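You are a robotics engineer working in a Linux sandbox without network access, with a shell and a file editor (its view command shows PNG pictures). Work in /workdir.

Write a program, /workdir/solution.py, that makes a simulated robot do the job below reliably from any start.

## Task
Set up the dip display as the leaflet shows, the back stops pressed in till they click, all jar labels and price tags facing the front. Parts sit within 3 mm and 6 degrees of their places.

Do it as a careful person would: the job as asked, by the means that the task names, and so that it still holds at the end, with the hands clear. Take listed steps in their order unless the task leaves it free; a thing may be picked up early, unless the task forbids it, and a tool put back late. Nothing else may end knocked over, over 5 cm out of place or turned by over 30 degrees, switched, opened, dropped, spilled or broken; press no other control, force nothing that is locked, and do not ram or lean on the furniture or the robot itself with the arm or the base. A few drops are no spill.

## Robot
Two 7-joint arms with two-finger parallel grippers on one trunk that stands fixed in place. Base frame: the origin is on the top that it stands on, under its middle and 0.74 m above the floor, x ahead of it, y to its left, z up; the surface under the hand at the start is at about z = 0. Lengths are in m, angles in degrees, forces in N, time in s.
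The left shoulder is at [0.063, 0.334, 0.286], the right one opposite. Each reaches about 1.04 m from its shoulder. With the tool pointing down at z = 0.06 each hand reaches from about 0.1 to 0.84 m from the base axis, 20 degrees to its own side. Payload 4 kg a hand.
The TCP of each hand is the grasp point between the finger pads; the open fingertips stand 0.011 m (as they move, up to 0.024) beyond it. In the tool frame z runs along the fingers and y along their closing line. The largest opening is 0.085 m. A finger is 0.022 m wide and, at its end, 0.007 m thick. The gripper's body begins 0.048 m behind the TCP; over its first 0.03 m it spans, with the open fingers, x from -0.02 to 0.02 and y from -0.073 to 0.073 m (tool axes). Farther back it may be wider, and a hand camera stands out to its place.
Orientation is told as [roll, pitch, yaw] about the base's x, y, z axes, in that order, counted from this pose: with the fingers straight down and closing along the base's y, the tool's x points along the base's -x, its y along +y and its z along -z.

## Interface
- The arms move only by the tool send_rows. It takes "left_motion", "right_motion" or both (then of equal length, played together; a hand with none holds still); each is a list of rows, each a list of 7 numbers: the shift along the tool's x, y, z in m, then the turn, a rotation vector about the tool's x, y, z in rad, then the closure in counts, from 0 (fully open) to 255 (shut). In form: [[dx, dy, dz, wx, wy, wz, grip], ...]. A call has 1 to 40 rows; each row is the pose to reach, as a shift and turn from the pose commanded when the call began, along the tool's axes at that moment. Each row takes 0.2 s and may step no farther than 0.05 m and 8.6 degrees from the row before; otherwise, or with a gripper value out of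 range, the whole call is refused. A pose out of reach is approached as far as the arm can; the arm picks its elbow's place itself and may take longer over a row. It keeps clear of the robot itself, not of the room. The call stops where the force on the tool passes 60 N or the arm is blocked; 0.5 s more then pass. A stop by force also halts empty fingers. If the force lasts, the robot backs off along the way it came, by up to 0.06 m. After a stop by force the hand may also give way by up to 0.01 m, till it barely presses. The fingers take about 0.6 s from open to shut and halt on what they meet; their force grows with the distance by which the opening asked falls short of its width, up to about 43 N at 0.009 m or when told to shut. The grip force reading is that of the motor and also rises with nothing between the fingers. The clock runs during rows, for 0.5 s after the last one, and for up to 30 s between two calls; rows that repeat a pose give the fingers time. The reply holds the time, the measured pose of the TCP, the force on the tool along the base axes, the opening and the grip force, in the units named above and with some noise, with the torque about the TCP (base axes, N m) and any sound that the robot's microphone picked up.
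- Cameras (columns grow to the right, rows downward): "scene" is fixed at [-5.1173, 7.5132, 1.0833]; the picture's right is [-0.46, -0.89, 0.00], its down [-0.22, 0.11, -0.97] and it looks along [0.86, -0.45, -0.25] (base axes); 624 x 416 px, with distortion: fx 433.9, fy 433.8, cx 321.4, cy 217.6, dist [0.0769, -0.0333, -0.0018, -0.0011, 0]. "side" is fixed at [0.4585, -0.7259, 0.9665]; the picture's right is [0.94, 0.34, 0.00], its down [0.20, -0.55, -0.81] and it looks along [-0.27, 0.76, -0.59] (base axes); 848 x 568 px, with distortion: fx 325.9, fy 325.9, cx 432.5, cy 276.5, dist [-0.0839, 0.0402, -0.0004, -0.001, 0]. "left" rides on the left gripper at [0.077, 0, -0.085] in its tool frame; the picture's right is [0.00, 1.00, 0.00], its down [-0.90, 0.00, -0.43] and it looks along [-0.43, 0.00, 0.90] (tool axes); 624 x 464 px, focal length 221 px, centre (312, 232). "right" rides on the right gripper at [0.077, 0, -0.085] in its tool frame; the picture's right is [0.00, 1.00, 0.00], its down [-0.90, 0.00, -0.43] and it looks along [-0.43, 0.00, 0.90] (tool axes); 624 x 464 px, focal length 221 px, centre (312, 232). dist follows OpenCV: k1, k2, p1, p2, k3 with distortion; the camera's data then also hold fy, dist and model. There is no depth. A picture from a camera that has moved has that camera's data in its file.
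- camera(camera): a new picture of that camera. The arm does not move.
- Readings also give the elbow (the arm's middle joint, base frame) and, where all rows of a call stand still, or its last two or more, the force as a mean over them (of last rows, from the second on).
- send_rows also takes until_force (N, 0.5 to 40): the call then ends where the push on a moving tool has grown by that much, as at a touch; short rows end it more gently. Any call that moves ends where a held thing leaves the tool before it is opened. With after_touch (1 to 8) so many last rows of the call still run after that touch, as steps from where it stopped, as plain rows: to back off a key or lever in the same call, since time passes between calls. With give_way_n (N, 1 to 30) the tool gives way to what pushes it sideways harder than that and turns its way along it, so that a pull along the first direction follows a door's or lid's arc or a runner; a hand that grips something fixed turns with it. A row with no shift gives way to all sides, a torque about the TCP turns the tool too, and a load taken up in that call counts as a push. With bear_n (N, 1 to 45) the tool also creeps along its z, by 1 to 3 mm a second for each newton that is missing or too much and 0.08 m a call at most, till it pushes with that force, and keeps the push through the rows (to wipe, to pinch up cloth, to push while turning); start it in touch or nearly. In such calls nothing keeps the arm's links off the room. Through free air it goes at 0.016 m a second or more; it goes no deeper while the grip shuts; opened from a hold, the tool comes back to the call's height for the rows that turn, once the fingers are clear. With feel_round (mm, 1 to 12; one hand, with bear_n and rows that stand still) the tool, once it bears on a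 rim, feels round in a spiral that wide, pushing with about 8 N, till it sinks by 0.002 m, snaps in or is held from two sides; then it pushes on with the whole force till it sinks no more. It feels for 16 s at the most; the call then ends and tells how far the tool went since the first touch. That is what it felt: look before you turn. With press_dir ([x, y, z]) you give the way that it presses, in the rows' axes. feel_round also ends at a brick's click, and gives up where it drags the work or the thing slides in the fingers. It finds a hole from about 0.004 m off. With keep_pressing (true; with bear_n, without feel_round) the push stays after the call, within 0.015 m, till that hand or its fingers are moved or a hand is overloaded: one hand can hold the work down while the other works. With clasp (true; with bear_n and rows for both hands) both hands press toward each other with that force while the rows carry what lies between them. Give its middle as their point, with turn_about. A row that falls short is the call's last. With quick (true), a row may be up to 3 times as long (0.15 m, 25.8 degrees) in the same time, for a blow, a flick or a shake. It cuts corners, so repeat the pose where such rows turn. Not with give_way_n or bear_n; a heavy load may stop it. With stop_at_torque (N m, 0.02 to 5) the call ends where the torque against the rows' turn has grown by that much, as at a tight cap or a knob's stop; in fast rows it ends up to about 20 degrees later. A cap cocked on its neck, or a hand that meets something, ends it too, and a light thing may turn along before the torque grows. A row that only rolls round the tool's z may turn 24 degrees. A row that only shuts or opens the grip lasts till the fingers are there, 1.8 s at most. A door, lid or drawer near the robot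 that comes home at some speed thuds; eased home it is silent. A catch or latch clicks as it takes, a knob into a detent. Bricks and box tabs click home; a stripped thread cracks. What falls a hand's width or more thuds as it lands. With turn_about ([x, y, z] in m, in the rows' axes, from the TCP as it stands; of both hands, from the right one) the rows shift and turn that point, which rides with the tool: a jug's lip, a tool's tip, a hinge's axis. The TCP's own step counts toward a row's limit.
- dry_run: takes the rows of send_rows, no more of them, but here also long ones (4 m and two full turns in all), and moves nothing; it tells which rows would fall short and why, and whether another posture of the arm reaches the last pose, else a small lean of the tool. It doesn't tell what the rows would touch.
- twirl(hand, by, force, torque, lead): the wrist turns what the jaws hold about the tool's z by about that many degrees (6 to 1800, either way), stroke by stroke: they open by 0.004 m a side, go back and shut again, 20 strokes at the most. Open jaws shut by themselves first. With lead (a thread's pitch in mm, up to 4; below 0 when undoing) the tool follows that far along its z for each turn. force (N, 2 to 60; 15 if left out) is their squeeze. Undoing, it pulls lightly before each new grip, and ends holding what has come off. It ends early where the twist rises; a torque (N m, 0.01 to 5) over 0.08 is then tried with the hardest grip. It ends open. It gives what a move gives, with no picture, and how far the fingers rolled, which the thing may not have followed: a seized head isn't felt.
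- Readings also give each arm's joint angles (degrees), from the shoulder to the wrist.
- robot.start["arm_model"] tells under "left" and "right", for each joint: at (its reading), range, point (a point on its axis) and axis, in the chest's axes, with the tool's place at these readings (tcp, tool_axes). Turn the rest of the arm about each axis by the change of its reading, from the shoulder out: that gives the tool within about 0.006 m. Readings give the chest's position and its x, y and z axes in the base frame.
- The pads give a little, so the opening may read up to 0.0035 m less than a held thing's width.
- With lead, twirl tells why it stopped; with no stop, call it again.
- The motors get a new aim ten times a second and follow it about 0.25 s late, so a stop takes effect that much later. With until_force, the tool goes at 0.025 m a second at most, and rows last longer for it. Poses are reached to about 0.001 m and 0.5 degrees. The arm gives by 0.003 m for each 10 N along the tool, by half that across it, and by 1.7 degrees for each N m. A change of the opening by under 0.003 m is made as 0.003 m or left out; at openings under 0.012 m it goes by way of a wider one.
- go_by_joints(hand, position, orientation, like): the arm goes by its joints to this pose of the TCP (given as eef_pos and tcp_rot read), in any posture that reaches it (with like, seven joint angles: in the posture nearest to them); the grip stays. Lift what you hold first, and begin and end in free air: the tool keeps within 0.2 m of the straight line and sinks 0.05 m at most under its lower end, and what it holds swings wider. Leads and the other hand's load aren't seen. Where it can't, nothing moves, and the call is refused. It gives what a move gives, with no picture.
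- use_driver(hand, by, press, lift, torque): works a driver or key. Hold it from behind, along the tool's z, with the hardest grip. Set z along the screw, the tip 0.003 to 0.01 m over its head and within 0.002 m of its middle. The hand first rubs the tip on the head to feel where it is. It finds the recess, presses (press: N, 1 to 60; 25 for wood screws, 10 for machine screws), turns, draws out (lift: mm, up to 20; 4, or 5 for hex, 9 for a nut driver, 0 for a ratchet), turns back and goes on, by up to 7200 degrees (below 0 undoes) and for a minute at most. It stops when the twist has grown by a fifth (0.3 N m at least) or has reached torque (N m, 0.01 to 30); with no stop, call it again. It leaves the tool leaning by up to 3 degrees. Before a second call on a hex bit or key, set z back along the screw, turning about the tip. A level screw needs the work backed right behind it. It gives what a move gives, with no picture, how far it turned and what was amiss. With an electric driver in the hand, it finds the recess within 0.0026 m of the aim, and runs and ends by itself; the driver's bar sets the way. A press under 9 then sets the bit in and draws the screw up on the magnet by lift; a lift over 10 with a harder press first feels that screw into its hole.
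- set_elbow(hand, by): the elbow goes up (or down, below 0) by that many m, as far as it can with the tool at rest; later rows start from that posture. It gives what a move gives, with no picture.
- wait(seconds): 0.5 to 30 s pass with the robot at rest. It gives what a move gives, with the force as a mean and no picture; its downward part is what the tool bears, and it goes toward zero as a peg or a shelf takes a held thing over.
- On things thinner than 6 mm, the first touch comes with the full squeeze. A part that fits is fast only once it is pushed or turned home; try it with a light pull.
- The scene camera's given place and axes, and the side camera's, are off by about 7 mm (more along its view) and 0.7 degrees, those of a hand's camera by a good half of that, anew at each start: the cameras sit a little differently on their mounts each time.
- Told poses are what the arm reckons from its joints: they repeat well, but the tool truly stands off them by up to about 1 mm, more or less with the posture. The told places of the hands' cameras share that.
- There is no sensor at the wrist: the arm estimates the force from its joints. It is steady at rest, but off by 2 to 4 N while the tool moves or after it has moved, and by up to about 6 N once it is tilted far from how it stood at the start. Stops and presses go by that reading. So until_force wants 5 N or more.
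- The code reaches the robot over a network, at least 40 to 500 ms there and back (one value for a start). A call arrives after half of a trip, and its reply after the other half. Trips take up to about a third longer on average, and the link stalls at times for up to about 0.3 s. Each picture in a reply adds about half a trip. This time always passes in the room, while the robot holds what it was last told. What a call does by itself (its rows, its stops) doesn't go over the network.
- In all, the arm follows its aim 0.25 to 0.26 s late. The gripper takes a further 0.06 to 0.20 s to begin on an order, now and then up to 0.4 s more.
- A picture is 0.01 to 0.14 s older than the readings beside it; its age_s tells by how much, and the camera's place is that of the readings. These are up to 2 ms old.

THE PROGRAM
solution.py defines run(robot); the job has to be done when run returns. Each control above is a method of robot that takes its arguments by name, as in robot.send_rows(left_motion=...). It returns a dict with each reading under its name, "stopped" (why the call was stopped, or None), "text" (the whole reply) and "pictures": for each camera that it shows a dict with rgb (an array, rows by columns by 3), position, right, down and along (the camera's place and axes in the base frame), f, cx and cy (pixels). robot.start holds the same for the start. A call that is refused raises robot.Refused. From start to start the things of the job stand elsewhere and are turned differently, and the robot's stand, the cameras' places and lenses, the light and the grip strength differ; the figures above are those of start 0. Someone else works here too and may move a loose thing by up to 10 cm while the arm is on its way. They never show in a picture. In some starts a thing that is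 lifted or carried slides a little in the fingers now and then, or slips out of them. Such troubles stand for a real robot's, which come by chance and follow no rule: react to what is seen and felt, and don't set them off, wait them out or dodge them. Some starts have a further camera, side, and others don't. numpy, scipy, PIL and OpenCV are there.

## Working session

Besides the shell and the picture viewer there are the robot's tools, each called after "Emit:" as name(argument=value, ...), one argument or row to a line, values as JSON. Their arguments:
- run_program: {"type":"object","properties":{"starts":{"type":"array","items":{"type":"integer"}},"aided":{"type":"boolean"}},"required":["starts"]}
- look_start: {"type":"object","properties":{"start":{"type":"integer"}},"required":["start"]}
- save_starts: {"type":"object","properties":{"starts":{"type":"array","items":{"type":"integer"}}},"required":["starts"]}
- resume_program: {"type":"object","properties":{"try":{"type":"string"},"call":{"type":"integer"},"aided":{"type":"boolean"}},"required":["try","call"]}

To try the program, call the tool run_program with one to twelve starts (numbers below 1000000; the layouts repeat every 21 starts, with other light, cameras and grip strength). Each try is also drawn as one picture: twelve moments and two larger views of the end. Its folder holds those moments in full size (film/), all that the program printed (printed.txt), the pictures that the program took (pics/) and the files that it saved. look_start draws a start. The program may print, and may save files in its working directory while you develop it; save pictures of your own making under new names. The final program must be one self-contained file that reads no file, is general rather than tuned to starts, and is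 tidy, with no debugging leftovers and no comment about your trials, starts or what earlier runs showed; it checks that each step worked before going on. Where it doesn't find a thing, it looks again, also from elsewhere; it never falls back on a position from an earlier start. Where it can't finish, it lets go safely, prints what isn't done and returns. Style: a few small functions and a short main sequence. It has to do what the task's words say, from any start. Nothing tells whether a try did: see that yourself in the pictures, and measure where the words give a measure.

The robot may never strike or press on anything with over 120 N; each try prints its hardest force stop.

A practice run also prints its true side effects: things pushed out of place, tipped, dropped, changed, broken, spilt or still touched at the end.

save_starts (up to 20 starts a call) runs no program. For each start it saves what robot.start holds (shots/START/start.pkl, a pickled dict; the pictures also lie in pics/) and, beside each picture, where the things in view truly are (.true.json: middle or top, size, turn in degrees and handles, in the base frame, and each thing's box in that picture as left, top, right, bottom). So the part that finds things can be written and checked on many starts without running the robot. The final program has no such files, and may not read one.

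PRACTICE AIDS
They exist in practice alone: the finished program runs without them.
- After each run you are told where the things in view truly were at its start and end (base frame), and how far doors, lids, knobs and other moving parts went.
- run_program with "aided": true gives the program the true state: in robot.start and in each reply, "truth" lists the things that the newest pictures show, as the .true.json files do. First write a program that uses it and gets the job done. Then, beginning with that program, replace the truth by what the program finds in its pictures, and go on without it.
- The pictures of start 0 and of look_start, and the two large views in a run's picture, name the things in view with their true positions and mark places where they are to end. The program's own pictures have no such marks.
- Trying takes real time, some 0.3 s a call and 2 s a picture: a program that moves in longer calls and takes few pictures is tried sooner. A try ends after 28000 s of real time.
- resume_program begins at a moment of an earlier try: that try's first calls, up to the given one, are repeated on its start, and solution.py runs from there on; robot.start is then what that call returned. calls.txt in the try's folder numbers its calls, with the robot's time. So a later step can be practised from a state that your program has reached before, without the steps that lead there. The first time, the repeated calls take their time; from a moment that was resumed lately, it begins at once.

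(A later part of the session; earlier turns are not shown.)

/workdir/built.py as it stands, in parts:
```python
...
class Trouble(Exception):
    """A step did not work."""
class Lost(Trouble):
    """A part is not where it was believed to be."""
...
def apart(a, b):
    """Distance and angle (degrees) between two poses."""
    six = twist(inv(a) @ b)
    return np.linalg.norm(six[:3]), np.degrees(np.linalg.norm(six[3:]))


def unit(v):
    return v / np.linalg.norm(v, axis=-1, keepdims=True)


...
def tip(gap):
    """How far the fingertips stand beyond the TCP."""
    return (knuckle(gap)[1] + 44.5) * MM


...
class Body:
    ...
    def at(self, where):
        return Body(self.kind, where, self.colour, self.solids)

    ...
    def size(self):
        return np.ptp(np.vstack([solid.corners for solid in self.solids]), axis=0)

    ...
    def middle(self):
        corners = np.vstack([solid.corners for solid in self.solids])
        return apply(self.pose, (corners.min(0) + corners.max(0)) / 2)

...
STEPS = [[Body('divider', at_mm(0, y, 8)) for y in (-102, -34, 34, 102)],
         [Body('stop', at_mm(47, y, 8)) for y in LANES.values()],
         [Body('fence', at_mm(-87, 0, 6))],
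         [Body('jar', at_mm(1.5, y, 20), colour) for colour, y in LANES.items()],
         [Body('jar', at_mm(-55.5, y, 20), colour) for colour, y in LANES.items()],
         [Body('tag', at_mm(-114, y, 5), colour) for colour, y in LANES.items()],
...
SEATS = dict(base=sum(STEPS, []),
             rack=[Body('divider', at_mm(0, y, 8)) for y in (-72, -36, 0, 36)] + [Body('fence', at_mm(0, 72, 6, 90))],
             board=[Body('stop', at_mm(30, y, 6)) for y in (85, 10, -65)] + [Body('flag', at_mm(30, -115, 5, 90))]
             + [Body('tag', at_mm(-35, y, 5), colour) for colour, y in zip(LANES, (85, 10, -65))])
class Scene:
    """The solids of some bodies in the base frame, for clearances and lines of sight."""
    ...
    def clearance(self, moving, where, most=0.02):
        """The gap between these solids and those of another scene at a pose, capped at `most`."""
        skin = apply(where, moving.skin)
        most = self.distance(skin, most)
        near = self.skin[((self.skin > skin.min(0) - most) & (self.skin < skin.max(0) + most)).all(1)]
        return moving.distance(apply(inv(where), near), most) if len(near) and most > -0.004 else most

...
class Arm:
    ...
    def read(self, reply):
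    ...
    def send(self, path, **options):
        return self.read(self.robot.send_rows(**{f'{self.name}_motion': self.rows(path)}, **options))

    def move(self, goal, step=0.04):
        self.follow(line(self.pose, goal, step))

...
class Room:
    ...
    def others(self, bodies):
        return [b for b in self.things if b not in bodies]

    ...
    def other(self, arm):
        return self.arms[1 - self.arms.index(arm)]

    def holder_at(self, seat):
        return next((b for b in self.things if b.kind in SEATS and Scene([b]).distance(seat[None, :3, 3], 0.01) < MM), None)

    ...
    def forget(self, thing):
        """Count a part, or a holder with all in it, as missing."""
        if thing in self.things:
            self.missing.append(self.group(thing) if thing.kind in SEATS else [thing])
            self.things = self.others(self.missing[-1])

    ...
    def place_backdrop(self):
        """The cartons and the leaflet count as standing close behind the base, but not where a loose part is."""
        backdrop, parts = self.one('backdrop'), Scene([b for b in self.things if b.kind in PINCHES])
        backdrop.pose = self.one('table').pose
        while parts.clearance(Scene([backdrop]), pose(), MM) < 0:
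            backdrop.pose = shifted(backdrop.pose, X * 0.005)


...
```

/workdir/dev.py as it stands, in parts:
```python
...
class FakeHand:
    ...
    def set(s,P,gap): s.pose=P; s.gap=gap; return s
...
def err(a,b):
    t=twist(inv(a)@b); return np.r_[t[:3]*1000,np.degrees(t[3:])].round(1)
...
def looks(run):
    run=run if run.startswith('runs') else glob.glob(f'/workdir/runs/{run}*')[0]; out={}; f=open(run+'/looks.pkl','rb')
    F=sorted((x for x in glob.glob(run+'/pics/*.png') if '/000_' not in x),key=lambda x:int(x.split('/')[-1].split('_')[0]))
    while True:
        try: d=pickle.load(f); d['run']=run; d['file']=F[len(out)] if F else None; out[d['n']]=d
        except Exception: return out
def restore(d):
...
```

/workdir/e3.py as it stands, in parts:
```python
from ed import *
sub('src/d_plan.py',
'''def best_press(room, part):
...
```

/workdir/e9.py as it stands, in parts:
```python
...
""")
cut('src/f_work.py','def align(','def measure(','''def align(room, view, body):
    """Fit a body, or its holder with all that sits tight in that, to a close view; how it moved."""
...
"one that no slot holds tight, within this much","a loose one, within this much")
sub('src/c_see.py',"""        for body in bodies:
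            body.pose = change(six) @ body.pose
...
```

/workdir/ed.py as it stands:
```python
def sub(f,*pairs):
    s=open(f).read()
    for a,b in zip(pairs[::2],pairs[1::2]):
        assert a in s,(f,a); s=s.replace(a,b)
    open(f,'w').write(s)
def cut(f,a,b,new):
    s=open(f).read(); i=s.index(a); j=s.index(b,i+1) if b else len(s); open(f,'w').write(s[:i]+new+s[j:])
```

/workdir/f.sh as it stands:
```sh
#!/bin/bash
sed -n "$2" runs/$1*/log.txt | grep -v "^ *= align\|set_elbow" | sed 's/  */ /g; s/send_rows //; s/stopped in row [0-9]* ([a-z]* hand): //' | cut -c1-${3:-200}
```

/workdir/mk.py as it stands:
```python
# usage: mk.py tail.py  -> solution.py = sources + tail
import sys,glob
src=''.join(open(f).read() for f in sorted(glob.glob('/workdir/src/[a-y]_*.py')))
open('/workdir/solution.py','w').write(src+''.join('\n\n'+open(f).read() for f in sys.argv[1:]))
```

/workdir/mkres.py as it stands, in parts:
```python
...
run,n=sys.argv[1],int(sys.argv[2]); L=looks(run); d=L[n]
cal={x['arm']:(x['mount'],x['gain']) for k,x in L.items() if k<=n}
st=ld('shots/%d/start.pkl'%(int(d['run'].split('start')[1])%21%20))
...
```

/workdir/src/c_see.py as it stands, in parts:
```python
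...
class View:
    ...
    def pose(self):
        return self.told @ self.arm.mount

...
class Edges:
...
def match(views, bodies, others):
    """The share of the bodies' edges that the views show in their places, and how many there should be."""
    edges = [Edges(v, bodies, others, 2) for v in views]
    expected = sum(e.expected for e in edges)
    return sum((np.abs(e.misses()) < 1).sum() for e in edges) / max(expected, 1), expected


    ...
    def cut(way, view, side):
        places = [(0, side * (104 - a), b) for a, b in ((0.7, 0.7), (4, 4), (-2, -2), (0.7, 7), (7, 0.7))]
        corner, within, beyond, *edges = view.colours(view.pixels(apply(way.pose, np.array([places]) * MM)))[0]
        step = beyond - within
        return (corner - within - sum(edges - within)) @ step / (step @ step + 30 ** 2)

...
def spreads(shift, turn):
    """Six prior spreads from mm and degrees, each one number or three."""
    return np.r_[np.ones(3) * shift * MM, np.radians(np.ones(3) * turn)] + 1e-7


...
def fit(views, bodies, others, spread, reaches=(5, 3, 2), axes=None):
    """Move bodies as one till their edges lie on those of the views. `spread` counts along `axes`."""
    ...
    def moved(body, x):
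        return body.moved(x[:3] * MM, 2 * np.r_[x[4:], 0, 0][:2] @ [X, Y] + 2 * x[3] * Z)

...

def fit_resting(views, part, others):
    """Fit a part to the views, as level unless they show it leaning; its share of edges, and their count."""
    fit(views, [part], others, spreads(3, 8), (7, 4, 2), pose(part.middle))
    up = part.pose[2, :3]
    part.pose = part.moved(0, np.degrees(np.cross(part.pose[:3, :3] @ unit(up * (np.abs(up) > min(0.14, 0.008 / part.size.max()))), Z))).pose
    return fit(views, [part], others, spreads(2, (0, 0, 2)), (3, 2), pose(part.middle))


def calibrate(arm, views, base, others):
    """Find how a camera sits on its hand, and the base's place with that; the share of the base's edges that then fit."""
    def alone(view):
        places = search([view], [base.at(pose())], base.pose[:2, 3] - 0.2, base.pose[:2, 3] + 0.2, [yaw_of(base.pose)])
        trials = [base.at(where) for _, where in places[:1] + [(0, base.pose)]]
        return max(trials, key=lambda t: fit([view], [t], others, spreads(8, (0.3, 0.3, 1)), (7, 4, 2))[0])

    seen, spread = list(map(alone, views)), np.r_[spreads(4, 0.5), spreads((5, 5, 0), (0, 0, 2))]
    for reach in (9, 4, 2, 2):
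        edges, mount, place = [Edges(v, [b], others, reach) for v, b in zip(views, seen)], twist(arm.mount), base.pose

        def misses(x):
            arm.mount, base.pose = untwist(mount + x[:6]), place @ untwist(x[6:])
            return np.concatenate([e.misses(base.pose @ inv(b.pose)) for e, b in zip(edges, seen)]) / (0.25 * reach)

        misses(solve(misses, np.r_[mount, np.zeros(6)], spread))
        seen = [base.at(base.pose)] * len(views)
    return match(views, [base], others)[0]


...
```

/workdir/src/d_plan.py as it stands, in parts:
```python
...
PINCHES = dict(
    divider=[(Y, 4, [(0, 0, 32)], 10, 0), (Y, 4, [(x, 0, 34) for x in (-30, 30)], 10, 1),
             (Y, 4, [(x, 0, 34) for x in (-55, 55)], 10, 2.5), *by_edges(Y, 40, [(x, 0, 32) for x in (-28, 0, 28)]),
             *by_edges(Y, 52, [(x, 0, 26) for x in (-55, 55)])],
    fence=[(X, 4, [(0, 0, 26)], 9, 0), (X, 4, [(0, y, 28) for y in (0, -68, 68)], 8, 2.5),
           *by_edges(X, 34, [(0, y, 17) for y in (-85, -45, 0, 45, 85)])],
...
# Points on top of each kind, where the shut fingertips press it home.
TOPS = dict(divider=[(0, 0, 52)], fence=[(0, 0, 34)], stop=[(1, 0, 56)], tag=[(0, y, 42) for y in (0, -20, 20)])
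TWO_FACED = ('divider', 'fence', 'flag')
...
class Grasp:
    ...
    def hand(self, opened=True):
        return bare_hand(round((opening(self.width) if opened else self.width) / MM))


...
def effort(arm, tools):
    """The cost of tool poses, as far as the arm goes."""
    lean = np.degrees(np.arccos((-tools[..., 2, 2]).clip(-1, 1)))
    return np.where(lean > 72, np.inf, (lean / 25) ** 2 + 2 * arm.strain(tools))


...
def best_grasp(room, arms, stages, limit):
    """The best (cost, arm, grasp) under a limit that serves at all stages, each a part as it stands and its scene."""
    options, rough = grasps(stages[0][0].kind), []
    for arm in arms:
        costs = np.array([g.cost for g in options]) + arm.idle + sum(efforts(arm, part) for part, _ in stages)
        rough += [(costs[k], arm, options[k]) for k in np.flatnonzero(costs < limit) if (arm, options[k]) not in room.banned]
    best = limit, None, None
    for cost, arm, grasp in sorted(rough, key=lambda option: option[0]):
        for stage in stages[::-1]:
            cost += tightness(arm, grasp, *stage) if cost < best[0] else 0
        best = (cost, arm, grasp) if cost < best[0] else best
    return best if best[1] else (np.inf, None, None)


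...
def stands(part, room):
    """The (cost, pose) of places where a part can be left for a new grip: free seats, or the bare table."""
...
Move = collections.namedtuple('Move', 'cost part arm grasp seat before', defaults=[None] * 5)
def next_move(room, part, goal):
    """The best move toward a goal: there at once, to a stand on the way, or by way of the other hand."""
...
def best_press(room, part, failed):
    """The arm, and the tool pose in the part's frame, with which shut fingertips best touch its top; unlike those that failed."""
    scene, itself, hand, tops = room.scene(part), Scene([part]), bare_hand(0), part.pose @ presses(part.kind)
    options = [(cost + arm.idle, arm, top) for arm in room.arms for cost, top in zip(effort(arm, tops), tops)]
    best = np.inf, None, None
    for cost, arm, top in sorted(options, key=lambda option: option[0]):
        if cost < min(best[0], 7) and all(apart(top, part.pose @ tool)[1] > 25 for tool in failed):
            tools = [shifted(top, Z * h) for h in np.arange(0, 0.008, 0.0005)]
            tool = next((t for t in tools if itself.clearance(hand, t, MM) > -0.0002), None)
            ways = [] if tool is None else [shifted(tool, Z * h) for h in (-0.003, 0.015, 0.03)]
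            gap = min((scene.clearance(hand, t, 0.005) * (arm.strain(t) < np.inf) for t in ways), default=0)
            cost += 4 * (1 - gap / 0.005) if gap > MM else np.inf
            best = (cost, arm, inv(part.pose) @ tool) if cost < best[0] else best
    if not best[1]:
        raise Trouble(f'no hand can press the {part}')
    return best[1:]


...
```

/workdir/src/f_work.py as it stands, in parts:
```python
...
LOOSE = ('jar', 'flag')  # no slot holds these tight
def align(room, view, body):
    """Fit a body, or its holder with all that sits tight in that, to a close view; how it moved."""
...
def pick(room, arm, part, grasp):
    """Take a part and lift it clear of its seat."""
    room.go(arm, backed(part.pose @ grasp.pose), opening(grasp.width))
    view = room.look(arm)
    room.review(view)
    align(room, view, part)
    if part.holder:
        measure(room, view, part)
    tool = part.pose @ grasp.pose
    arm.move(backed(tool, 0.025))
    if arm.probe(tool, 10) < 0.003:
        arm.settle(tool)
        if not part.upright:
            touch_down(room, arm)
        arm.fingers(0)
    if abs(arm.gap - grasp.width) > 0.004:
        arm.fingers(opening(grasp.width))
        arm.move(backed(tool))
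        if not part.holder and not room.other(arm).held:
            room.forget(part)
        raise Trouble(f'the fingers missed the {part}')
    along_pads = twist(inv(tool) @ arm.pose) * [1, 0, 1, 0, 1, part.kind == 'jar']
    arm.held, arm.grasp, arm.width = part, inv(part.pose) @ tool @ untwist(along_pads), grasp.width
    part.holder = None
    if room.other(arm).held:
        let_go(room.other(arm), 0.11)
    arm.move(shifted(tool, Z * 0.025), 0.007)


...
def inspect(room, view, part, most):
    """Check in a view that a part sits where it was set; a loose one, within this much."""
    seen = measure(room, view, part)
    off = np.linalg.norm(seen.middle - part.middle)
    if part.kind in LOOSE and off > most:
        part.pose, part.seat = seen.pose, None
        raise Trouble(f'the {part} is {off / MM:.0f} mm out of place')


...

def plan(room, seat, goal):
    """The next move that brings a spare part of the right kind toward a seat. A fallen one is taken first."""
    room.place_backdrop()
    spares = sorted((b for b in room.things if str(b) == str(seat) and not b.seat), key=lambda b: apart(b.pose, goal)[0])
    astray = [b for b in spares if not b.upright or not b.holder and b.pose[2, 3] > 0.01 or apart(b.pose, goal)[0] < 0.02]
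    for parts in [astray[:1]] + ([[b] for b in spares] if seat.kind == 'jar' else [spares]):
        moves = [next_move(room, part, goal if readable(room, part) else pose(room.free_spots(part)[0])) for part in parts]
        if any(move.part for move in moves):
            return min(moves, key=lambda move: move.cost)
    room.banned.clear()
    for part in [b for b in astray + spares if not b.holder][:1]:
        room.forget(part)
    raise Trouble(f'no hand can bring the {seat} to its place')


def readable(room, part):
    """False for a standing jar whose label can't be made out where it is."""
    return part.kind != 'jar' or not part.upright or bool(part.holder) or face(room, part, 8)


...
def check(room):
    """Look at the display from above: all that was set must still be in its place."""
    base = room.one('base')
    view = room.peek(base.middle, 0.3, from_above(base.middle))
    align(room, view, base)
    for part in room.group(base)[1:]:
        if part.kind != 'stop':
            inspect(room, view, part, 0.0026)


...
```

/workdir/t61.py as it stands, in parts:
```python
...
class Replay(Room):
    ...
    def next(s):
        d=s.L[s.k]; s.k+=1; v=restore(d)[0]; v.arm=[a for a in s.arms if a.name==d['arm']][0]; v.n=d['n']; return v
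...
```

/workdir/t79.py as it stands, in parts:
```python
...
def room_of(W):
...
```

View /workdir/m1.png

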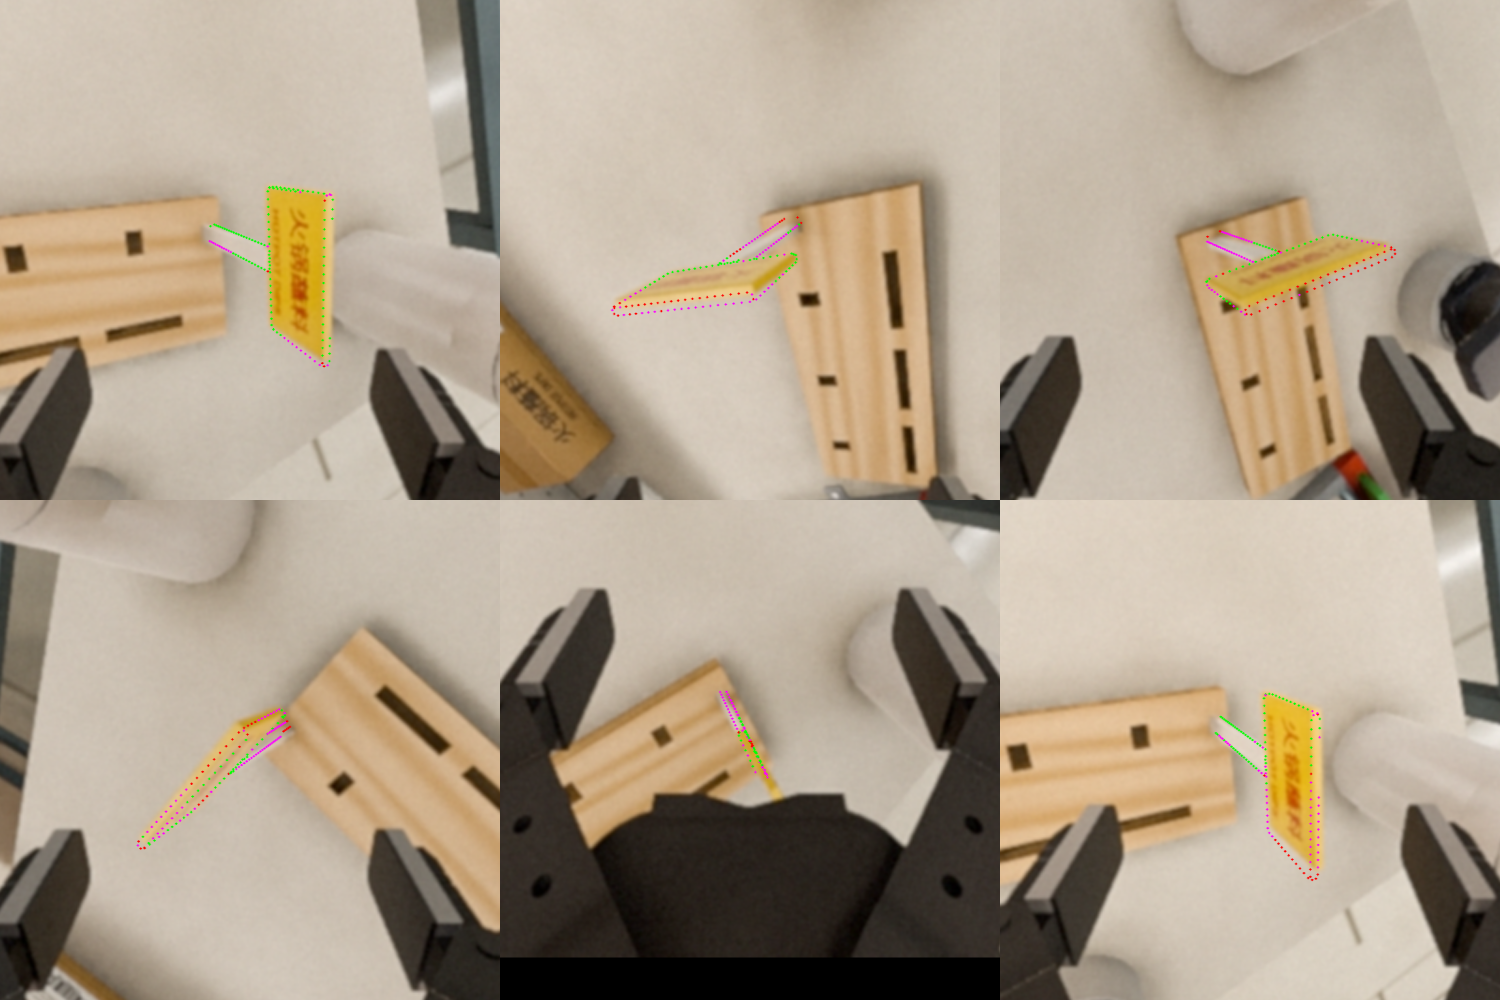

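```bash
cd /workdir && python - <<'E'
from ed import *
cut('src/c_see.py','def fit_resting','def calibrate','''def fit_resting(views, part, others):
    """Fit a part to the views, as level unless they show it leaning; its share of edges, and their count."""
    leaning = fit(views, [part], others, spreads(3, 8), (7, 4, 2), pose(part.middle))
    up = part.pose[2, :3]
    up = unit(up * (np.abs(up) > min(0.14, 0.008 / part.size.max())))
    copy = part.moved(0, np.degrees(np.cross(part.pose[:3, :3] @ up, Z)))
    level = fit(views, [copy], others, spreads(2, (0, 0, 2)), (3, 2), pose(copy.middle))
    if level[0] < leaning[0] - 0.15:
        return leaning
    part.pose = copy.pose
    return level


''')
sub('src/d_plan.py',"for stage in stages[::-1]:","for stage in stages:")
sub('src/f_work.py',"    part.holder = None\n","    part.holder = part.seat = None\n")
cut('src/f_work.py','def plan(','def readable','''def out_of_the_way(room, part, fallen=None):
    """The move that takes a part to a stand off the base, and away from a fallen one."""
    places = [seat for _, seat in stands(part, room) if room.holder_at(seat) is not room.one('base')
              and (not fallen or np.linalg.norm(seat[:3, 3] - fallen.middle) > 0.12)]
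    return next_move(room, part, places[0]) if places else Move(np.inf)


def make_room(room, fallen, move):
    """The move for a fallen part; or, if its neighbours leave no room for the fingers, one that takes a neighbour away."""
    first, itself = move.before or move, Scene([fallen])
    gaps = {b: Scene([b]).clearance(first.grasp.hand(), fallen.pose @ first.grasp.pose) if move.part
            else Scene([b]).clearance(itself, pose(), 0.05) - 0.03
            for b in room.others([fallen]) if b.kind in PINCHES and not (b.kind == 'stop' and b.seat)}
    moves = (out_of_the_way(room, b, fallen) for b in sorted(gaps, key=gaps.get) if gaps[b] < 0.0015)
    return next((other for other in moves if other.part), move)


def plan(room, seat, goal):
    """The next move that brings a spare part of the right kind toward a seat. A fallen part is seen to first."""
    def toward(part):
        if str(part) != str(seat) or not readable(room, part):
            return out_of_the_way(room, part)
        return next_move(room, part, goal)

    room.place_backdrop()
    fallen = [b for b in room.things if b.kind in PINCHES and not b.holder and (not b.upright or b.pose[2, 3] > 0.01)]
    spares = sorted((b for b in room.others(fallen) if str(b) == str(seat) and not b.seat), key=lambda b: apart(b.pose, goal)[0])
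    for part in fallen:
        if (move := make_room(room, part, toward(part))).part:
            return move
    nearest_first = seat.kind == 'jar' or any(apart(b.pose, goal)[0] < 0.02 for b in spares)
    for parts in [[b] for b in spares] if nearest_first else [spares]:
        if (move := min(map(toward, parts), key=lambda m: m.cost, default=Move(np.inf))).part:
            return move
    room.banned.clear()
    for part in [b for b in fallen + spares if not b.holder][:1]:
        room.forget(part)
    raise Trouble(f'no hand can bring the {seat} to its place')


''')
E
cat > t87.py <<'E'
# presence test for firm parts at 'check' looks
from dev import *
from t79 import room_of
import re,multiprocessing as mp
def one(r):
    L=looks(r); txt=open(r+'/log.txt').read(); out=[]
    for n in re.findall(r'> check.*\n(?:.*\n){0,8}? *look #(\d+)',txt):
        v,W,_=restore(L[int(n)]); room=room_of(W); base=room.one('base'); align(room,v,base)
        for s in SEATS['base']:
            if s.kind in ('stop',): continue
            part=next((b for b in W if b.seat is s),None); there=part is not None
            if not there:
                if s.kind not in ('fence','tag','flag'): continue
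                part=s.at(base.pose@s.pose)
            O=room.others([part]); m=match([v],[part],O)
            out.append((r,n,s.kind,there,*m))
    # dividers absent: looks of the calibration
    ns=[n for n in L if L[n]['who']=='peek' and len(L[n]['things'])==3]; d=L[max(L)]; cal={x['arm']:x['mount'] for x in L.values()}
    for n in ns[::2]:
        v,W,_=restore(L[n]); v.arm.mount=cal[v.arm.name]; room=room_of(W); base=room.one('base'); base.pose=[t for t in d['things'] if t[0]=='base'][0][2]; align(room,v,base)
        for s in STEPS[0]: out.append((r,n,'divider',False,*match([v],[s.at(base.pose@s.pose)],W)))
    return out
with mp.Pool(2) as p: R=sum(p.map(one,glob.glob('runs/03[68]*')),[])
for k in ('divider','fence','jar','tag','flag'):
    for th in (True,False):
        a=np.array([x[4] for x in R if x[2]==k and x[3]==th and x[5]>20]); 
        if len(a): print(k,th,len(a),sum(x[2]==k and x[3]==th and x[5]<=20 for x in R),np.percentile(a,[0,1,5,50,95,99,100]).round(2))
print([(x[0][5:],x[1],x[2],round(x[4],2),int(x[5])) for x in R if x[3] and x[5]>20 and x[4]<0.5 and x[2] not in('jar','flag')][:20])
E
OMP_NUM_THREADS=1 timeout 570 python t87.py
```

```text
divider True 592 16 [0.16 0.84 0.89 0.97 1.   1.   1.  ]
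divider False 381 3 [0.   0.   0.01 0.15 0.42 0.44 0.46]
fence True 106 0 [0.46 0.52 0.66 0.91 0.97 0.99 0.99]
fence False 46 0 [0.07 0.07 0.09 0.35 0.49 0.61 0.66]
jar True 438 0 [0.23 0.31 0.39 0.79 1.   1.   1.  ]
tag True 123 0 [0.5  0.55 0.63 0.88 1.   1.   1.  ]
tag False 328 5 [0.   0.   0.   0.09 0.33 0.4  0.51]
flag True 22 0 [0.16 0.16 0.19 0.8  0.99 0.99 0.99]
flag False 69 61 [0.   0.   0.   0.04 0.1  0.18 0.27]
[('038_start238', '572', 'divider', np.float64(0.33), 84), ('038_start238', '677', 'divider', np.float64(0.32), 84), ('038_start238', '722', 'divider', np.float64(0.26), 84), ('038_start238', '823', 'divider', np.float64(0.16), 76), ('036_start218', '890', 'fence', np.float64(0.46), 48)]
```

```bash
cd /workdir && python - <<'E'
from ed import *
sub('src/f_work.py',
"""        if part.kind != 'stop':
            inspect(room, view, part, 0.0026)
""","""        share, count = match([view], [part], room.others([part]))
        if part.kind in LOOSE:
            inspect(room, view, part, 0.0026)
        elif count > 20 and share < dict(divider=0.6, stop=0).get(part.kind, 0.35):
            raise Lost(part, 'is not in its slot')
""",
'''    """Check in a view that a part sits where it was set; a loose one, within this much."""''','''    """Check in a view that a loose part sits within this much of where it was set."""''',
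"    if part.kind in LOOSE and off > most:","    if off > most:")
sub('src/d_plan.py',
"TOPS = dict(divider=[(0, 0, 52)], fence=[(0, 0, 34)], stop=[(1, 0, 56)], tag=[(0, y, 42) for y in (0, -20, 20)])",
"TOPS = dict(divider=[(x, 0, 52) for x in (0, -58, 58)], fence=[(0, y, 34) for y in (0, -34, 34)], stop=[(1, 0, 56)],\n            tag=[(0, y, 42) for y in (0, -20, 20)])",
"""    options = [(cost + arm.idle, arm, top) for arm in room.arms for cost, top in zip(effort(arm, tops), tops)]
""","""    off_middle = 30 * np.linalg.norm(tops[:, :2, 3] + tip(0) * tops[:, :2, 2] - part.middle[:2], axis=1)
    options = [(cost + arm.idle, arm, top) for arm in room.arms for cost, top in zip(effort(arm, tops) + off_middle, tops)]
""","min(best[0], 7)","min(best[0], 7.6)")
E
grep -n "look #" runs/038_start249/log.txt | sed -n '24,40p' | cut -c1-60 | tr '\n' ' '; export OMP_NUM_THREADS=1;  AT=0.24,-0.25 python mkres.py 038_start249 $(sed -n '120p' runs/038_start249/log.txt | grep -o '#[0-9]*' | tr -d '#')
```

```text
89: look #167 right (peek)  90: look #170 right (peek)  98:  look #179 left (pick) divider true-est [-0.7 -0.1  0.4] 104:  look #191 left (put) divider* true-est [-0.4 -0.4  0.2 111:  look #205 left (press) divider true-est [-0.   0.1 -0. 120: look #216 left (peek) divider true-est [-0.   0.2 -0.1] 121: look #219 left (peek) divider true-est [-0.   0.2 -0.1] 122: look #222 left (peek) divider true-est [-0.   0.2 -0.1] 123: look #225 left (peek) divider true-est [-0.   0.2 -0.1] 131: look #228 left (peek) divider true-est [-0.   0.2 -0.1] 132: look #231 left (peek) divider true-est [-0.   0.2 -0.1] 133: look #239 right (peek) divider true-est [-0.   0.2 -0.1 134: look #242 right (peek) divider true-est [-0.   0.2 -0.1 142: look #245 right (peek) divider true-est [-0.   0.2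 -0.1 143: look #248 right (peek) divider true-est [-0.   0.2 -0.1 144: look #251 right (peek) divider true-est [-0.   0.2 -0.1 145: look #254 right (peek) divider true-est [-0.   0.2 -0.1 /workdir/runs/038_start249 216 383.2 s camera
```

Emit:
resume_program(
  try="038_start249",
  call=216,
  aided=true,
)

```text
start 249: the program ran to its end; ended at 2071 s after 1037 calls; force stops 0; side effects: none; picture: runs/039_start249/film.png
truly, at the start (base frame, m): lane divider middle [0.184, 0.032, 0.034], turned -90.0 degrees; lane divider middle [0.184, -0.004, 0.034], turned -90.0 degrees; lane divider middle [0.184, -0.04, 0.034], turned -90.0 degrees; lane divider middle [0.184, -0.076, 0.034], turned -90.0 degrees; front fence middle [0.184, 0.068, 0.023], turned 0.0 degrees; red price tag middle [0.062, -0.476, 0.026], turned -91.0 degrees; red bean curd jar middle [0.285, -0.545, 0.037], turned -130.0 degrees; red bean curd jar middle [0.42, -0.661, 0.037], turned -32.0 degrees; yellow price tag middle [0.061, -0.551, 0.026], turned -91.0 degrees; yellow sesame dip jar middle [0.293, -0.658, 0.037], turned -66.0 degrees; yellow sesame dip jar middle [0.371, -0.442, 0.037], turned -91.0 degrees; green price tag middle [0.06, -0.626, 0.026], turned -91.0 degrees; green chive dip jar middle [0.29, -0.453, 0.037], turned -37.0 degrees; green chive dip jar middle [0.403, -0.56, 0.037], turned -142.0 degrees; offer flag middle [0.125, -0.678, 0.083], turned -1.0 degrees; back stop middle [0.127, -0.477, 0.037], turned -91.0 degrees
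truly, at the end (base frame, m): lane divider middle [0.24, -0.216, 0.034], turned -90.0 degrees; lane divider middle [0.24, -0.284, 0.034], turned -90.0 degrees; lane divider middle [0.24, -0.148, 0.034], turned -90.0 degrees; lane divider middle [0.24, -0.352, 0.034], turned -90.0 degrees; front fence middle [0.153, -0.25, 0.023], turned 90.0 degrees; red price tag middle [0.126, -0.182, 0.026], turned -90.0 degrees; red bean curd jar middle [0.242, -0.183, 0.057], turned -89.0 degrees; red bean curd jar middle [0.183, -0.182, 0.057], turned -89.0 degrees; yellow price tag middle [0.126, -0.25, 0.026], turned -90.0 degrees; yellow sesame dip jar middle [0.185, -0.251, 0.057], turned -91.0 degrees; yellow sesame dip jar middle [0.242, -0.25, 0.057], turned -91.0 degrees; green price tag middle [0.126, -0.318, 0.026], turned -90.0 degrees; green chive dip jar middle [0.242, -0.318, 0.057], turned -90.0 degrees; green chive dip jar middle [0.185, -0.318, 0.057], turned -89.0 degrees; offer flag middle [0.32, -0.25, 0.084], turned -90.0 degrees; back stop middle [0.287, -0.25, 0.039], turned -90.0 degrees
the fence has slipped out of the fingers
the red jar is 3 mm out of place
the red jar is 2 mm out of place
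END t=2071 cpu=246 calls=1037
```

```bash
cd /workdir && grep "Mishap\|= next_move\|> pick\|> put\|!!\|Trace\|Error" runs/039_start249/log.txt | sed 's/  */ /g' | cut -c1-230 | head -24; export OMP_NUM_THREADS=1;  AT=0.28,-0.17 python mkres.py 038_start238 127
```

```text
 = next_move divider@[ 237.2 -223.3 22.1]/-1 up[-0. 1. 0.] [ 240.1 -148.2 8. ]/0.0 -> inf None None None None None (3.1s)
 = next_move divider@[ 240.1 -216.2 8.1]/0 [184.2 -76.1 7.8]/-0.2 -> 0.0635 divider@[ 240.1 -216.2 8.1]/0 left grasp(w4 [ 0. 0. 47.] lean0) [184.2 -76.1 7.8]/-0.2 None (0.1s)
 > pick #11 t=395 left divider@[ 240.1 -216.2 8.1]/0 grasp(w4 [ 0. 0. 47.] lean0)
 > put #23 t=435 left [184.2 -76.1 7.8]/-0.2
 = next_move divider@[ 237.2 -223.3 22.1]/-1 up[-0. 1. 0.] [ 240. -216.3 8. ]/-0.0 -> inf None None None None None (2.3s)
 = next_move divider@[ 240. -284.3 8. ]/-0 [184.3 -39.8 7.6]/-0.2 -> 0.436 divider@[ 240. -284.3 8. ]/-0 left grasp(w4 [ 0. 0. 47.] lean0) [184.3 -39.8 7.6]/-0.2 None (0.1s)
 > pick #35 t=450 left divider@[ 240. -284.3 8. ]/-0 grasp(w4 [ 0. 0. 47.] lean0)
 > put #47 t=466 left [184.3 -39.8 7.6]/-0.2
 = next_move divider@[ 237.2 -223.3 22.1]/-1 up[-0. 1. 0.] [ 240.1 -284.3 7.9]/0.0 -> 15.6 divider@[ 237.2 -223.3 22.1]/-1 up[-0. 1. 0.] right grasp(w4 [ 5. 0. 46.] lean20) [ 240.1 -284.3 7.9]/0.0 9.59 divider@[ 237.2 -223.3 22.1]
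 > pick #71 t=523 left divider@[ 237.2 -223.3 22.1]/-1 up[-0. 1. 0.] grasp(w52 [-55. 20. 26.] lean90)
 > pick #88 t=548 right divider@[369.8 15.3 221.9]/-30 up[0. 0.71 0.7 ] grasp(w4 [ 5. 0. 46.] lean20)
 > put #103 t=575 right [ 240.1 -284.3 7.9]/0.0
 = next_move divider@[184.3 -76.2 7.3]/-0 [ 239.8 -216.3 8.2]/-0.1 -> 1.07 divider@[184.3 -76.2 7.3]/-0 left grasp(w4 [ 0. 0. 47.] lean0) [ 239.8 -216.3 8.2]/-0.1 None (0.1s)
 = next_move divider@[184.4 -40.2 7.4]/-0 [ 239.8 -216.3 8.2]/-0.1 -> 1.07 divider@[184.4 -40.2 7.4]/-0 left grasp(w4 [ 0. 0. 47.] lean0) [ 239.8 -216.3 8.2]/-0.1 None (0.0s)
 > pick #131 t=610 left divider@[184.3 -76.2 7.3]/-0 grasp(w4 [ 0. 0. 47.] lean0)
 > put #148 t=640 left [ 239.8 -216.3 8.2]/-0.1
 = next_move divider@[184.5 -41.5 8.7]/-1 [ 240.2 -148. 7.9]/-0.0 -> 0.000274 divider@[184.5 -41.5 8.7]/-1 left grasp(w4 [ 0. 0. 47.] lean0) [ 240.2 -148. 7.9]/-0.0 None (0.1s)
 > pick #172 t=666 left divider@[184.5 -41.5 8.7]/-1 grasp(w4 [ 0. 0. 47.] lean0)
 > put #183 t=679 left [ 240.2 -148. 7.9]/-0.0
 = next_move stop@[ 127.4 -476.9 6. ]/-1 [ 287.2 -318.4 8. ]/0.0 -> 5.81 stop@[ 127.4 -476.9 6. ]/-1 right grasp(w12 [15. 0. 48.] lean30) [ 287.2 -318.4 8. ]/0.0 None (0.2s)
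 = next_move stop@[ 126.7 -551.9 6. ]/-1 [ 287.2 -318.4 8. ]/0.0 -> 3.62 stop@[ 126.7 -551.9 6. ]/-1 right grasp(w12 [ 4. 0. 50.] lean10) [ 287.2 -318.4 8. ]/0.0 None (0.1s)
 = next_move stop@[ 125.9 -626.9 6. ]/-1 [ 287.2 -318.4 8. ]/0.0 -> 12.2 stop@[ 125.9 -626.9 6. ]/-1 right grasp(w3 [-14. 19. 76.] lean10) [ 287.2 -182.4 8.1]/0.0 None (0.5s)
 > pick #211 t=709 right stop@[ 126.7 -551.9 6. ]/-1 grasp(w12 [ 4. 0. 50.] lean10)
 > put #227 t=738 right [ 287.2 -318.4 8. ]/0.0
/workdir/runs/038_start238 127 229.1 s camera
```

Emit:
resume_program(
  try="038_start238",
  call=127,
  aided=true,
)

```text
start 238: the program ran to its end; ended at 2658 s after 1410 calls; force stops 0; side effects: none; picture: runs/040_start238/film.png
truly, at the start (base frame, m): lane divider middle [0.186, 0.193, 0.034], turned -90.0 degrees; lane divider middle [0.186, 0.157, 0.034], turned -90.0 degrees; lane divider middle [0.186, 0.121, 0.034], turned -90.0 degrees; lane divider middle [0.186, 0.085, 0.034], turned -90.0 degrees; red price tag middle [0.185, -0.346, 0.026], turned -94.0 degrees; red bean curd jar middle [0.335, -0.395, 0.037], turned -130.0 degrees; red bean curd jar middle [0.501, -0.439, 0.037], turned -10.0 degrees; yellow price tag middle [0.179, -0.421, 0.026], turned -94.0 degrees; yellow sesame dip jar middle [0.345, -0.492, 0.037], turned -63.0 degrees; yellow sesame dip jar middle [0.445, -0.303, 0.037], turned -115.0 degrees; green price tag middle [0.174, -0.496, 0.026], turned -94.0 degrees; green chive dip jar middle [0.337, -0.3, 0.037], turned -25.0 degrees; green chive dip jar middle [0.42, -0.395, 0.037], turned -130.0 degrees; offer flag middle [0.236, -0.551, 0.083], turned -4.0 degrees; back stop middle [0.249, -0.351, 0.037],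 turned -94.0 degrees; back stop middle [0.244, -0.426, 0.037], turned -94.0 degrees
truly, at the end (base frame, m): lane divider middle [0.29, 0.002, 0.034], turned -90.0 degrees; lane divider middle [0.29, -0.066, 0.034], turned -90.0 degrees; lane divider middle [0.29, -0.134, 0.034], turned -90.0 degrees; lane divider middle [0.29, -0.202, 0.034], turned -90.0 degrees; front fence middle [0.203, -0.1, 0.023], turned -90.0 degrees; red price tag middle [0.184, -0.348, 0.026], turned -95.0 degrees; red bean curd jar middle [0.292, -0.034, 0.057], turned -90.0 degrees; red bean curd jar middle [0.501, -0.439, 0.037], turned -10.0 degrees; yellow price tag middle [0.177, -0.423, 0.026], turned -95.0 degrees; yellow sesame dip jar middle [0.345, -0.492, 0.037], turned -63.0 degrees; yellow sesame dip jar middle [0.294, -0.103, 0.057], turned -82.0 degrees; green price tag middle [0.171, -0.498, 0.026], turned -95.0 degrees; green chive dip jar middle [0.28, 0.36, 0.037], turned -94.0 degrees; green chive dip jar middle [0.293, -0.172, 0.057], turned -87.0 degrees; offer flag middle [0.23, -0.561, 0.083], turned -5.0 degrees; back stop middle [0.337, -0.1, 0.039], turned -90.0 degrees
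the divider does not go home
the divider has slipped out of the fingers
the divider has slipped out of the fingers
the divider has slipped out of the fingers
the stop is not in its slot
the stop does not go home
the divider is not in its slot
the fingers missed the divider
the divider is not where it was
the yellow jar has been moved
the red jar has been moved
the green jar has been moved
the yellow jar is 2 mm out of place
the red jar is 3 mm out of place
the red jar is 3 mm out of place
the yellow jar has been moved
the green jar is 2 mm out of place
the yellow jar is 3 mm out of place
something is in the way of the yellow jar
the label of the red jar is turned by 3 degrees
the red jar is
```

```bash
cd /workdir; ls runs | tail -3; grep -n "Mishap\|= next_move\|> pick\|> put\|= resting\|Trace\|Error" runs/040_start238/log.txt | sed 's/  */ /g' | cut -c1-190 | head -30
```

```text
038_start249
039_start249
040_start238
7: = resting [] divider@[ 280. -170. 0.]/0 [ 281.2 -170.2 33.1] -> divider@[ 268.9 -199.5 22. ]/-179 up[-0. 1. -0.] (19.3s)
9: = next_move divider@[ 268.9 -199.5 22. ]/-179 up[-0. 1. -0.] [ 290.8 -134.3 8.5]/0.0 -> 38.7 divider@[ 268.9 -199.5 22. ]/-179 up[-0. 1. -0.] right grasp(w4 [33. 0. 48.] lean10) [ 290.8 -
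10: = next_move divider@[ 290.8 -202.3 8.7]/0 [186.8 85.9 8.3]/-0.1 -> 0.852 divider@[ 290.8 -202.3 8.7]/0 left grasp(w4 [ 3. 0. 46.] lean10) [186.8 85.9 8.3]/-0.1 None (0.0s)
11: > pick #12 t=242 left divider@[ 290.8 -202.3 8.7]/0 grasp(w4 [ 3. 0. 46.] lean10)
17: > put #24 t=282 left [186.8 85.9 8.3]/-0.1
24: = next_move divider@[ 268.9 -199.5 22. ]/-179 up[-0. 1. -0.] [ 290.9 -201.9 8.3]/0.0 -> 14.2 divider@[ 268.9 -199.5 22. ]/-179 up[-0. 1. -0.] right grasp(w4 [ 3. 0. 46.] lean10) [ 290.9 
25: > pick #36 t=300 left divider@[ 268.9 -199.5 22. ]/-179 up[-0. 1. -0.] grasp(w52 [55. 20. 26.] lean90)
31: > pick #55 t=334 right divider@[359.6 18.9 222.2]/-0 up[-0. 0.71 0.71] grasp(w4 [ 3. 0. 46.] lean10)
35: > put #70 t=358 right [ 290.9 -201.9 8.3]/0.0
51:Mishap: the divider does not go home
57: = resting [] divider@[ 289.3 -205.4 9.9]/-0 [ 323.4 -363.4 32.3] -> divider@[ 288. -202.5 4.9]/-1 up[-0. 0.05 1. ] (15.4s)
59: = next_move divider@[ 288. -202.5 4.9]/-1 up[-0. 0.05 1. ] [ 289.3 -205.4 9.9]/-0.4 -> 1.38 divider@[ 288. -202.5 4.9]/-1 up[-0. 0.05 1. ] left grasp(w4 [ 0. 0. 47.] lean0) [ 289.3 -205.
60: > pick #117 t=424 left divider@[ 288. -202.5 4.9]/-1 up[-0. 0.05 1. ] grasp(w4 [ 0. 0. 47.] lean0)
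65: > put #134 t=475 left [ 289.3 -205.4 9.9]/-0.4
69:Mishap: the divider has slipped out of the fingers
75: = resting [] divider@[ 290.8 -200.6 130.2]/-0 up[0. 0.05 1. ] [ 295.3 -169. 32.6] -> divider@[ 291.2 -197.9 21.5]/-167 up[0. 1. 0.] (19.6s)
77: = next_move divider@[ 291.2 -197.9 21.5]/-167 up[0. 1. 0.] [ 289.9 -137.4 9.3]/-0.4 -> 17.5 divider@[ 291.2 -197.9 21.5]/-167 up[0. 1. 0.] left grasp(w4 [ 0. 0. 47.] lean0) [ 289.9 -137.
78: > pick #151 t=494 right divider@[ 291.2 -197.9 21.5]/-167 up[0. 1. 0.] grasp(w52 [-55. 20. 26.] lean90)
86:Mishap: the divider has slipped out of the fingers
92: = resting [] divider@[ 290.7 -200.5 131.6]/-168 up[ 0. 1. -0.] [ 312.7 -149.3 32.6] -> divider@[ 307.7 -121.6 22.9]/-176 up[ 0. -1. 0.] (20.4s)
94: = next_move divider@[ 307.7 -121.6 22.9]/-176 up[ 0. -1. 0.] [ 289.9 -137.4 9.3]/-0.4 -> 14.8 divider@[ 307.7 -121.6 22.9]/-176 up[ 0. -1. 0.] right grasp(w4 [ 0. 0. 47.] lean0) [ 289.9 
95: > pick #186 t=573 left divider@[ 307.7 -121.6 22.9]/-176 up[ 0. -1. 0.] grasp(w52 [-55. -20. 26.] lean90)
102: > pick #210 t=643 right divider@[360.2 18.8 222. ]/-180 up[-0. -0.71 0.71] grasp(w4 [ 0. 0. 47.] lean0)
106: > put #225 t=668 right [ 289.9 -137.4 9.3]/-0.4
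121: = next_move divider@[186.8 85.5 8.5]/-0 [290. -69.6 8.9]/-0.4 -> 0.027 divider@[186.8 85.5 8.5]/-0 right grasp(w4 [ 0. 0. 47.] lean0) [290. -69.6 8.9]/-0.4 None (0.1s)
122: = next_move divider@[186.9 157.5 8.3]/-0 [290. -69.6 8.9]/-0.4 -> 0.027 divider@[186.9 157.5 8.3]/-0 right grasp(w4 [ 0. 0. 47.] lean0) [290. -69.6 8.9]/-0.4 None (0.1s)
123: = next_move divider@[187. 193.5 8.2]/-0 [290. -69.6 8.9]/-0.4 -> 0.027 divider@[187. 193.5 8.2]/-0 right grasp(w4 [ 0. 0. 47.] lean0) [290. -69.6 8.9]/-0.4 None (0.1s)
124: > pick #261 t=735 right divider@[186.9 157.5 8.3]/-0 grasp(w4 [ 0. 0. 47.] lean0)
130: > put #274 t=753 right [290. -69.6 8.9]/-0.4
143: = next_move divider@[185. 81.9 9.6]/-1 [290. -1.7 9. ]/-0.5 -> 0.00128 divider@[185. 81.9 9.6]/-1 right grasp(w4 [ 0. 0. 47.] lean0) [290. -1.7 9. ]/-0.5 None (0.1s)
```

```bash
cd /workdir && sed -n '35,69p;106,135p' runs/040_start238/log.txt | grep -v "set_elbow" | sed 's/  */ /g; s/send_rows //; s/stopped in row [0-9]* ([a-z]* hand): //' | cut -c1-150; OMP_NUM_THREADS=1 python - <<'E'
from dev import *
for r in ('038_start238','040_start238'):
    L=looks(r); print(r,{x['arm']:err(np.eye(4),x['mount']) for x in L.values()}, {x['arm']:err(np.eye(4),x['mount']) for k,x in L.items() if k<=127})
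E
```

```text
 > put #70 t=358 right [ 290.9 -201.9 8.3]/0.0
 #77 t=374 right 12 [ 295.8 -201. 104.7] F [0.4, -0.5, -1.4] gap 0.0041 
 look #78 right (put) divider* true-est [1.4 0.1 3.1] yaw 0.2 tilt 5
 = align base@[290.9 -99.9 0.1]/0 -> [ 0.2 -1.4 2.7]/-0.4 (0.2s)
 #83 t=380 right 12 [ 293.2 -205. 68.1] F [0.9, -0.4, -1.5] gap 0.0041 touch 
 #84 t=387 right feel [ 289.1 -202.5 59.2] F [0.6, -0.7, -4.4] gap 0.0041 it sank and bears again, or is held from two sides 
 = insert right [ 293.3 -205. 56.3]/-0.5 0 -> None (0.0s)
 > press #86 t=390 divider@[ 289.7 -205.5 9.5]/-0
 #91 t=395 right 12 [ 293.7 -201.1 116.6] F [0.5, -1.1, -1.9] gap 0.0 
 look #92 right (press) divider true-est [-1.9 3.2 6.6] yaw -0.6 tilt 5
 = align divider@[ 289.7 -205.5 9.5]/-0 -> [-0.2 0.2 0.2]/-0.0 (0.2s)
 #96 t=400 right 10 [ 293.3 -201.3 94.3] F [0.6, -1.6, -2.1] gap 0.0 touch 
 #99 t=403 right [ 293.5 -199.9 85.2] F [-2.0, -2.0, 15.3] gap 0.0 
 #100 t=404 right [ 293.4 -199.7 84.9] F [-3.5, -2.6, 29.2] gap 0.0 
 !! press: Lost the divider does not go home
!! fill: Lost the divider does not go home
Mishap: the divider does not go home
> find #103 t=407 divider@[ 289.3 -205.4 9.9]/-0
 look #108 right (peek) 
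 look #111 right (peek) 
 look #114 right (peek) 
 look #117 right (peek) 
 = resting [] divider@[ 289.3 -205.4 9.9]/-0 [ 323.4 -363.4 32.3] -> divider@[ 288. -202.5 4.9]/-1 up[-0. 0.05 1. ] (15.4s)
> fill #117 t=424 divider@[ 0. -102. 8.]/0
 = next_move divider@[ 288. -202.5 4.9]/-1 up[-0. 0.05 1. ] [ 289.3 -205.4 9.9]/-0.4 -> 1.38 divider@[ 288. -202.5 4.9]/-1 up[-0. 0.05 1. ] left grasp
 > pick #117 t=424 left divider@[ 288. -202.5 4.9]/-1 up[-0. 0.05 1. ] grasp(w4 [ 0. 0. 47.] lean0)
 #126 t=466 left 12 [ 288.1 -208. 95.8] F [1.1, -2.3, -1.4] gap 0.0164 
 look #127 left (pick) divider true-est [2. 1.9 3.1] yaw 0.6 tilt 0
 = align divider@[ 288. -202.5 4.9]/-1 up[-0. 0.05 1. ] -> [ 0.6 -1.3 0. ]/0.5 (0.1s)
 #129 t=470 left 10 [ 290.6 -204.1 51.5] F [0.9, -1.5, -1.7] gap 0.0164 
 > put #134 t=475 left [ 289.3 -205.4 9.9]/-0.4
 #136 t=477 left [ 290.3 -203.1 176.8] F [-0.3, -2.0, -1.4] gap 0.0 the held thing left the tool 
 !! put: Lost the divider has slipped out of the fingers
!! fill: Lost the divider has slipped out of the fingers
Mishap: the divider has slipped out of the fingers
 > put #225 t=668 right [ 289.9 -137.4 9.3]/-0.4
 #233 t=689 right 12 [ 290.1 -137.2 105.7] F [1.1, 0.8, -0.8] gap 0.0041 
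 look #234 right (put) divider* true-est [ 1.7 0.3 -2.1] yaw -0.4 tilt 1
 = align base@[ 290.1 -103.5 0.9]/-0 -> [ 0.6 6.4 -1.7]/0.0 (0.2s)
 #239 t=695 right 12 [ 290. -131. 69.] F [0.7, -0.7, -0.5] gap 0.0041 touch 
 #240 t=704 right feel [ 279.6 -132.3 68.5] F [-1.6, -2.4, 6.2] gap 0.0041 
 #245 t=709 right 12 [ 289.6 -130.9 68.4] F [1.3, -0.1, -1.6] gap 0.0041 touch 
 #246 t=715 right feel [ 287.8 -134.5 56. ] F [1.8, -1.4, -1.9] gap 0.0041 it sank and bears again, or is held from two sides 
 = insert right [ 289.8 -131.5 56. ]/179.6 6.21e-17 -> None (0.0s)
 > press #248 t=718 divider@[ 290.4 -131.2 9.3]/-0
 #254 t=728 right 12 [ 293.1 -128. 117.1] F [0.5, -1.5, -0.9] gap 0.0 
 look #255 right (press) divider true-est [-0.2 -2.7 -1.3] yaw 0.4 tilt 0
 = align divider@[ 290.4 -131.2 9.3]/-0 -> [-0.9 -6.4 2.3]/-0.0 (0.2s)
 #259 t=733 right 10 [ 294.2 -132.7 85.5] F [0.3, -0.9, -0.8] gap 0.0 touch 
> fill #261 t=735 divider@[ 0. 34. 8.]/0
 = next_move divider@[186.8 85.5 8.5]/-0 [290. -69.6 8.9]/-0.4 -> 0.027 divider@[186.8 85.5 8.5]/-0 right grasp(w4 [ 0. 0. 47.] lean0) [290. -69.6 8.9
 = next_move divider@[186.9 157.5 8.3]/-0 [290. -69.6 8.9]/-0.4 -> 0.027 divider@[186.9 157.5 8.3]/-0 right grasp(w4 [ 0. 0. 47.] lean0) [290. -69.6 8
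 = next_move divider@[187. 193.5 8.2]/-0 [290. -69.6 8.9]/-0.4 -> 0.027 divider@[187. 193.5 8.2]/-0 right grasp(w4 [ 0. 0. 47.] lean0) [290. -69.6 8.9
 > pick #261 t=735 right divider@[186.9 157.5 8.3]/-0 grasp(w4 [ 0. 0. 47.] lean0)
 #266 t=744 right 12 [186.1 158.1 99.9] F [1.0, 0.5, -1.4] gap 0.016 
 look #267 right (pick) divider true-est [-0.9 -0.6 -0.3] yaw 0.1 tilt 0
 = align divider@[186.9 157.5 8.3]/-0 -> [-2.5 -2.1 3.1]/-0.5 (0.2s)
 = measure divider@[185.8 153.9 9. ]/-1 -> divider@[186.7 153.9 11.4]/-1 (0.1s)
 #269 t=747 right 10 [186.3 154.4 55.1] F [0.7, -0.3, -1.3] gap 0.016 
 > put #274 t=753 right [290. -69.6 8.9]/-0.4
 #278 t=761 right 12 [290.2 -69.1 104.7] F [1.8, -0.2, 0.0] gap 0.0041 
 look #279 right (put) divider* true-est [-0. 0.3 -0.2] yaw 0.5 tilt 1
 = align base@[ 289.7 -103.6 1.3]/-0 -> [-0.6 0.1 0.8]/-0.0 (0.2s)
 #284 t=767 right 12 [290.6 -68.7 66.9] F [1.5, -0.9, -1.1] gap 0.0041 touch 
 #285 t=777 right feel [290. -65.7 54.6] F [0.9, -2.6, 0.8] gap 0.0041 it sank and bears again, or is held from two sides 
038_start238 {'left': array([ 0.1, -1.7, -2.1, -0.1, -0.2,  0.1]), 'right': array([-2.2,  0.6,  1.2,  0.4, -0.2, -0.6])} {'left': array([ 0.1, -1.7, -2.1, -0.1, -0.2,  0.1]), 'right': array([0., 0., 0., 0., 0., 0.])}
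040_start238 {'left': array([ 0.1, -1.7, -2.1, -0.1, -0.2,  0.1]), 'right': array([0., 0., 0., 0., 0., 0.])} {'left': array([ 0.1, -1.7, -2.1, -0.1, -0.2,  0.1]), 'right': array([0., 0., 0., 0., 0., 0.])}
```

```bash
cd /workdir && sed -i "s/for k,x in L.items() if k<=n}/for k,x in L.items()}/" mkres.py && export OMP_NUM_THREADS=1 && python t79.py 030,031,032,033,034,036,038 > o1.txt 2>&1; cat o1.txt
```

```text
Still running in the background as job /tmp/bash_jobs.1000/554e9b020291 (pid 6925).
```

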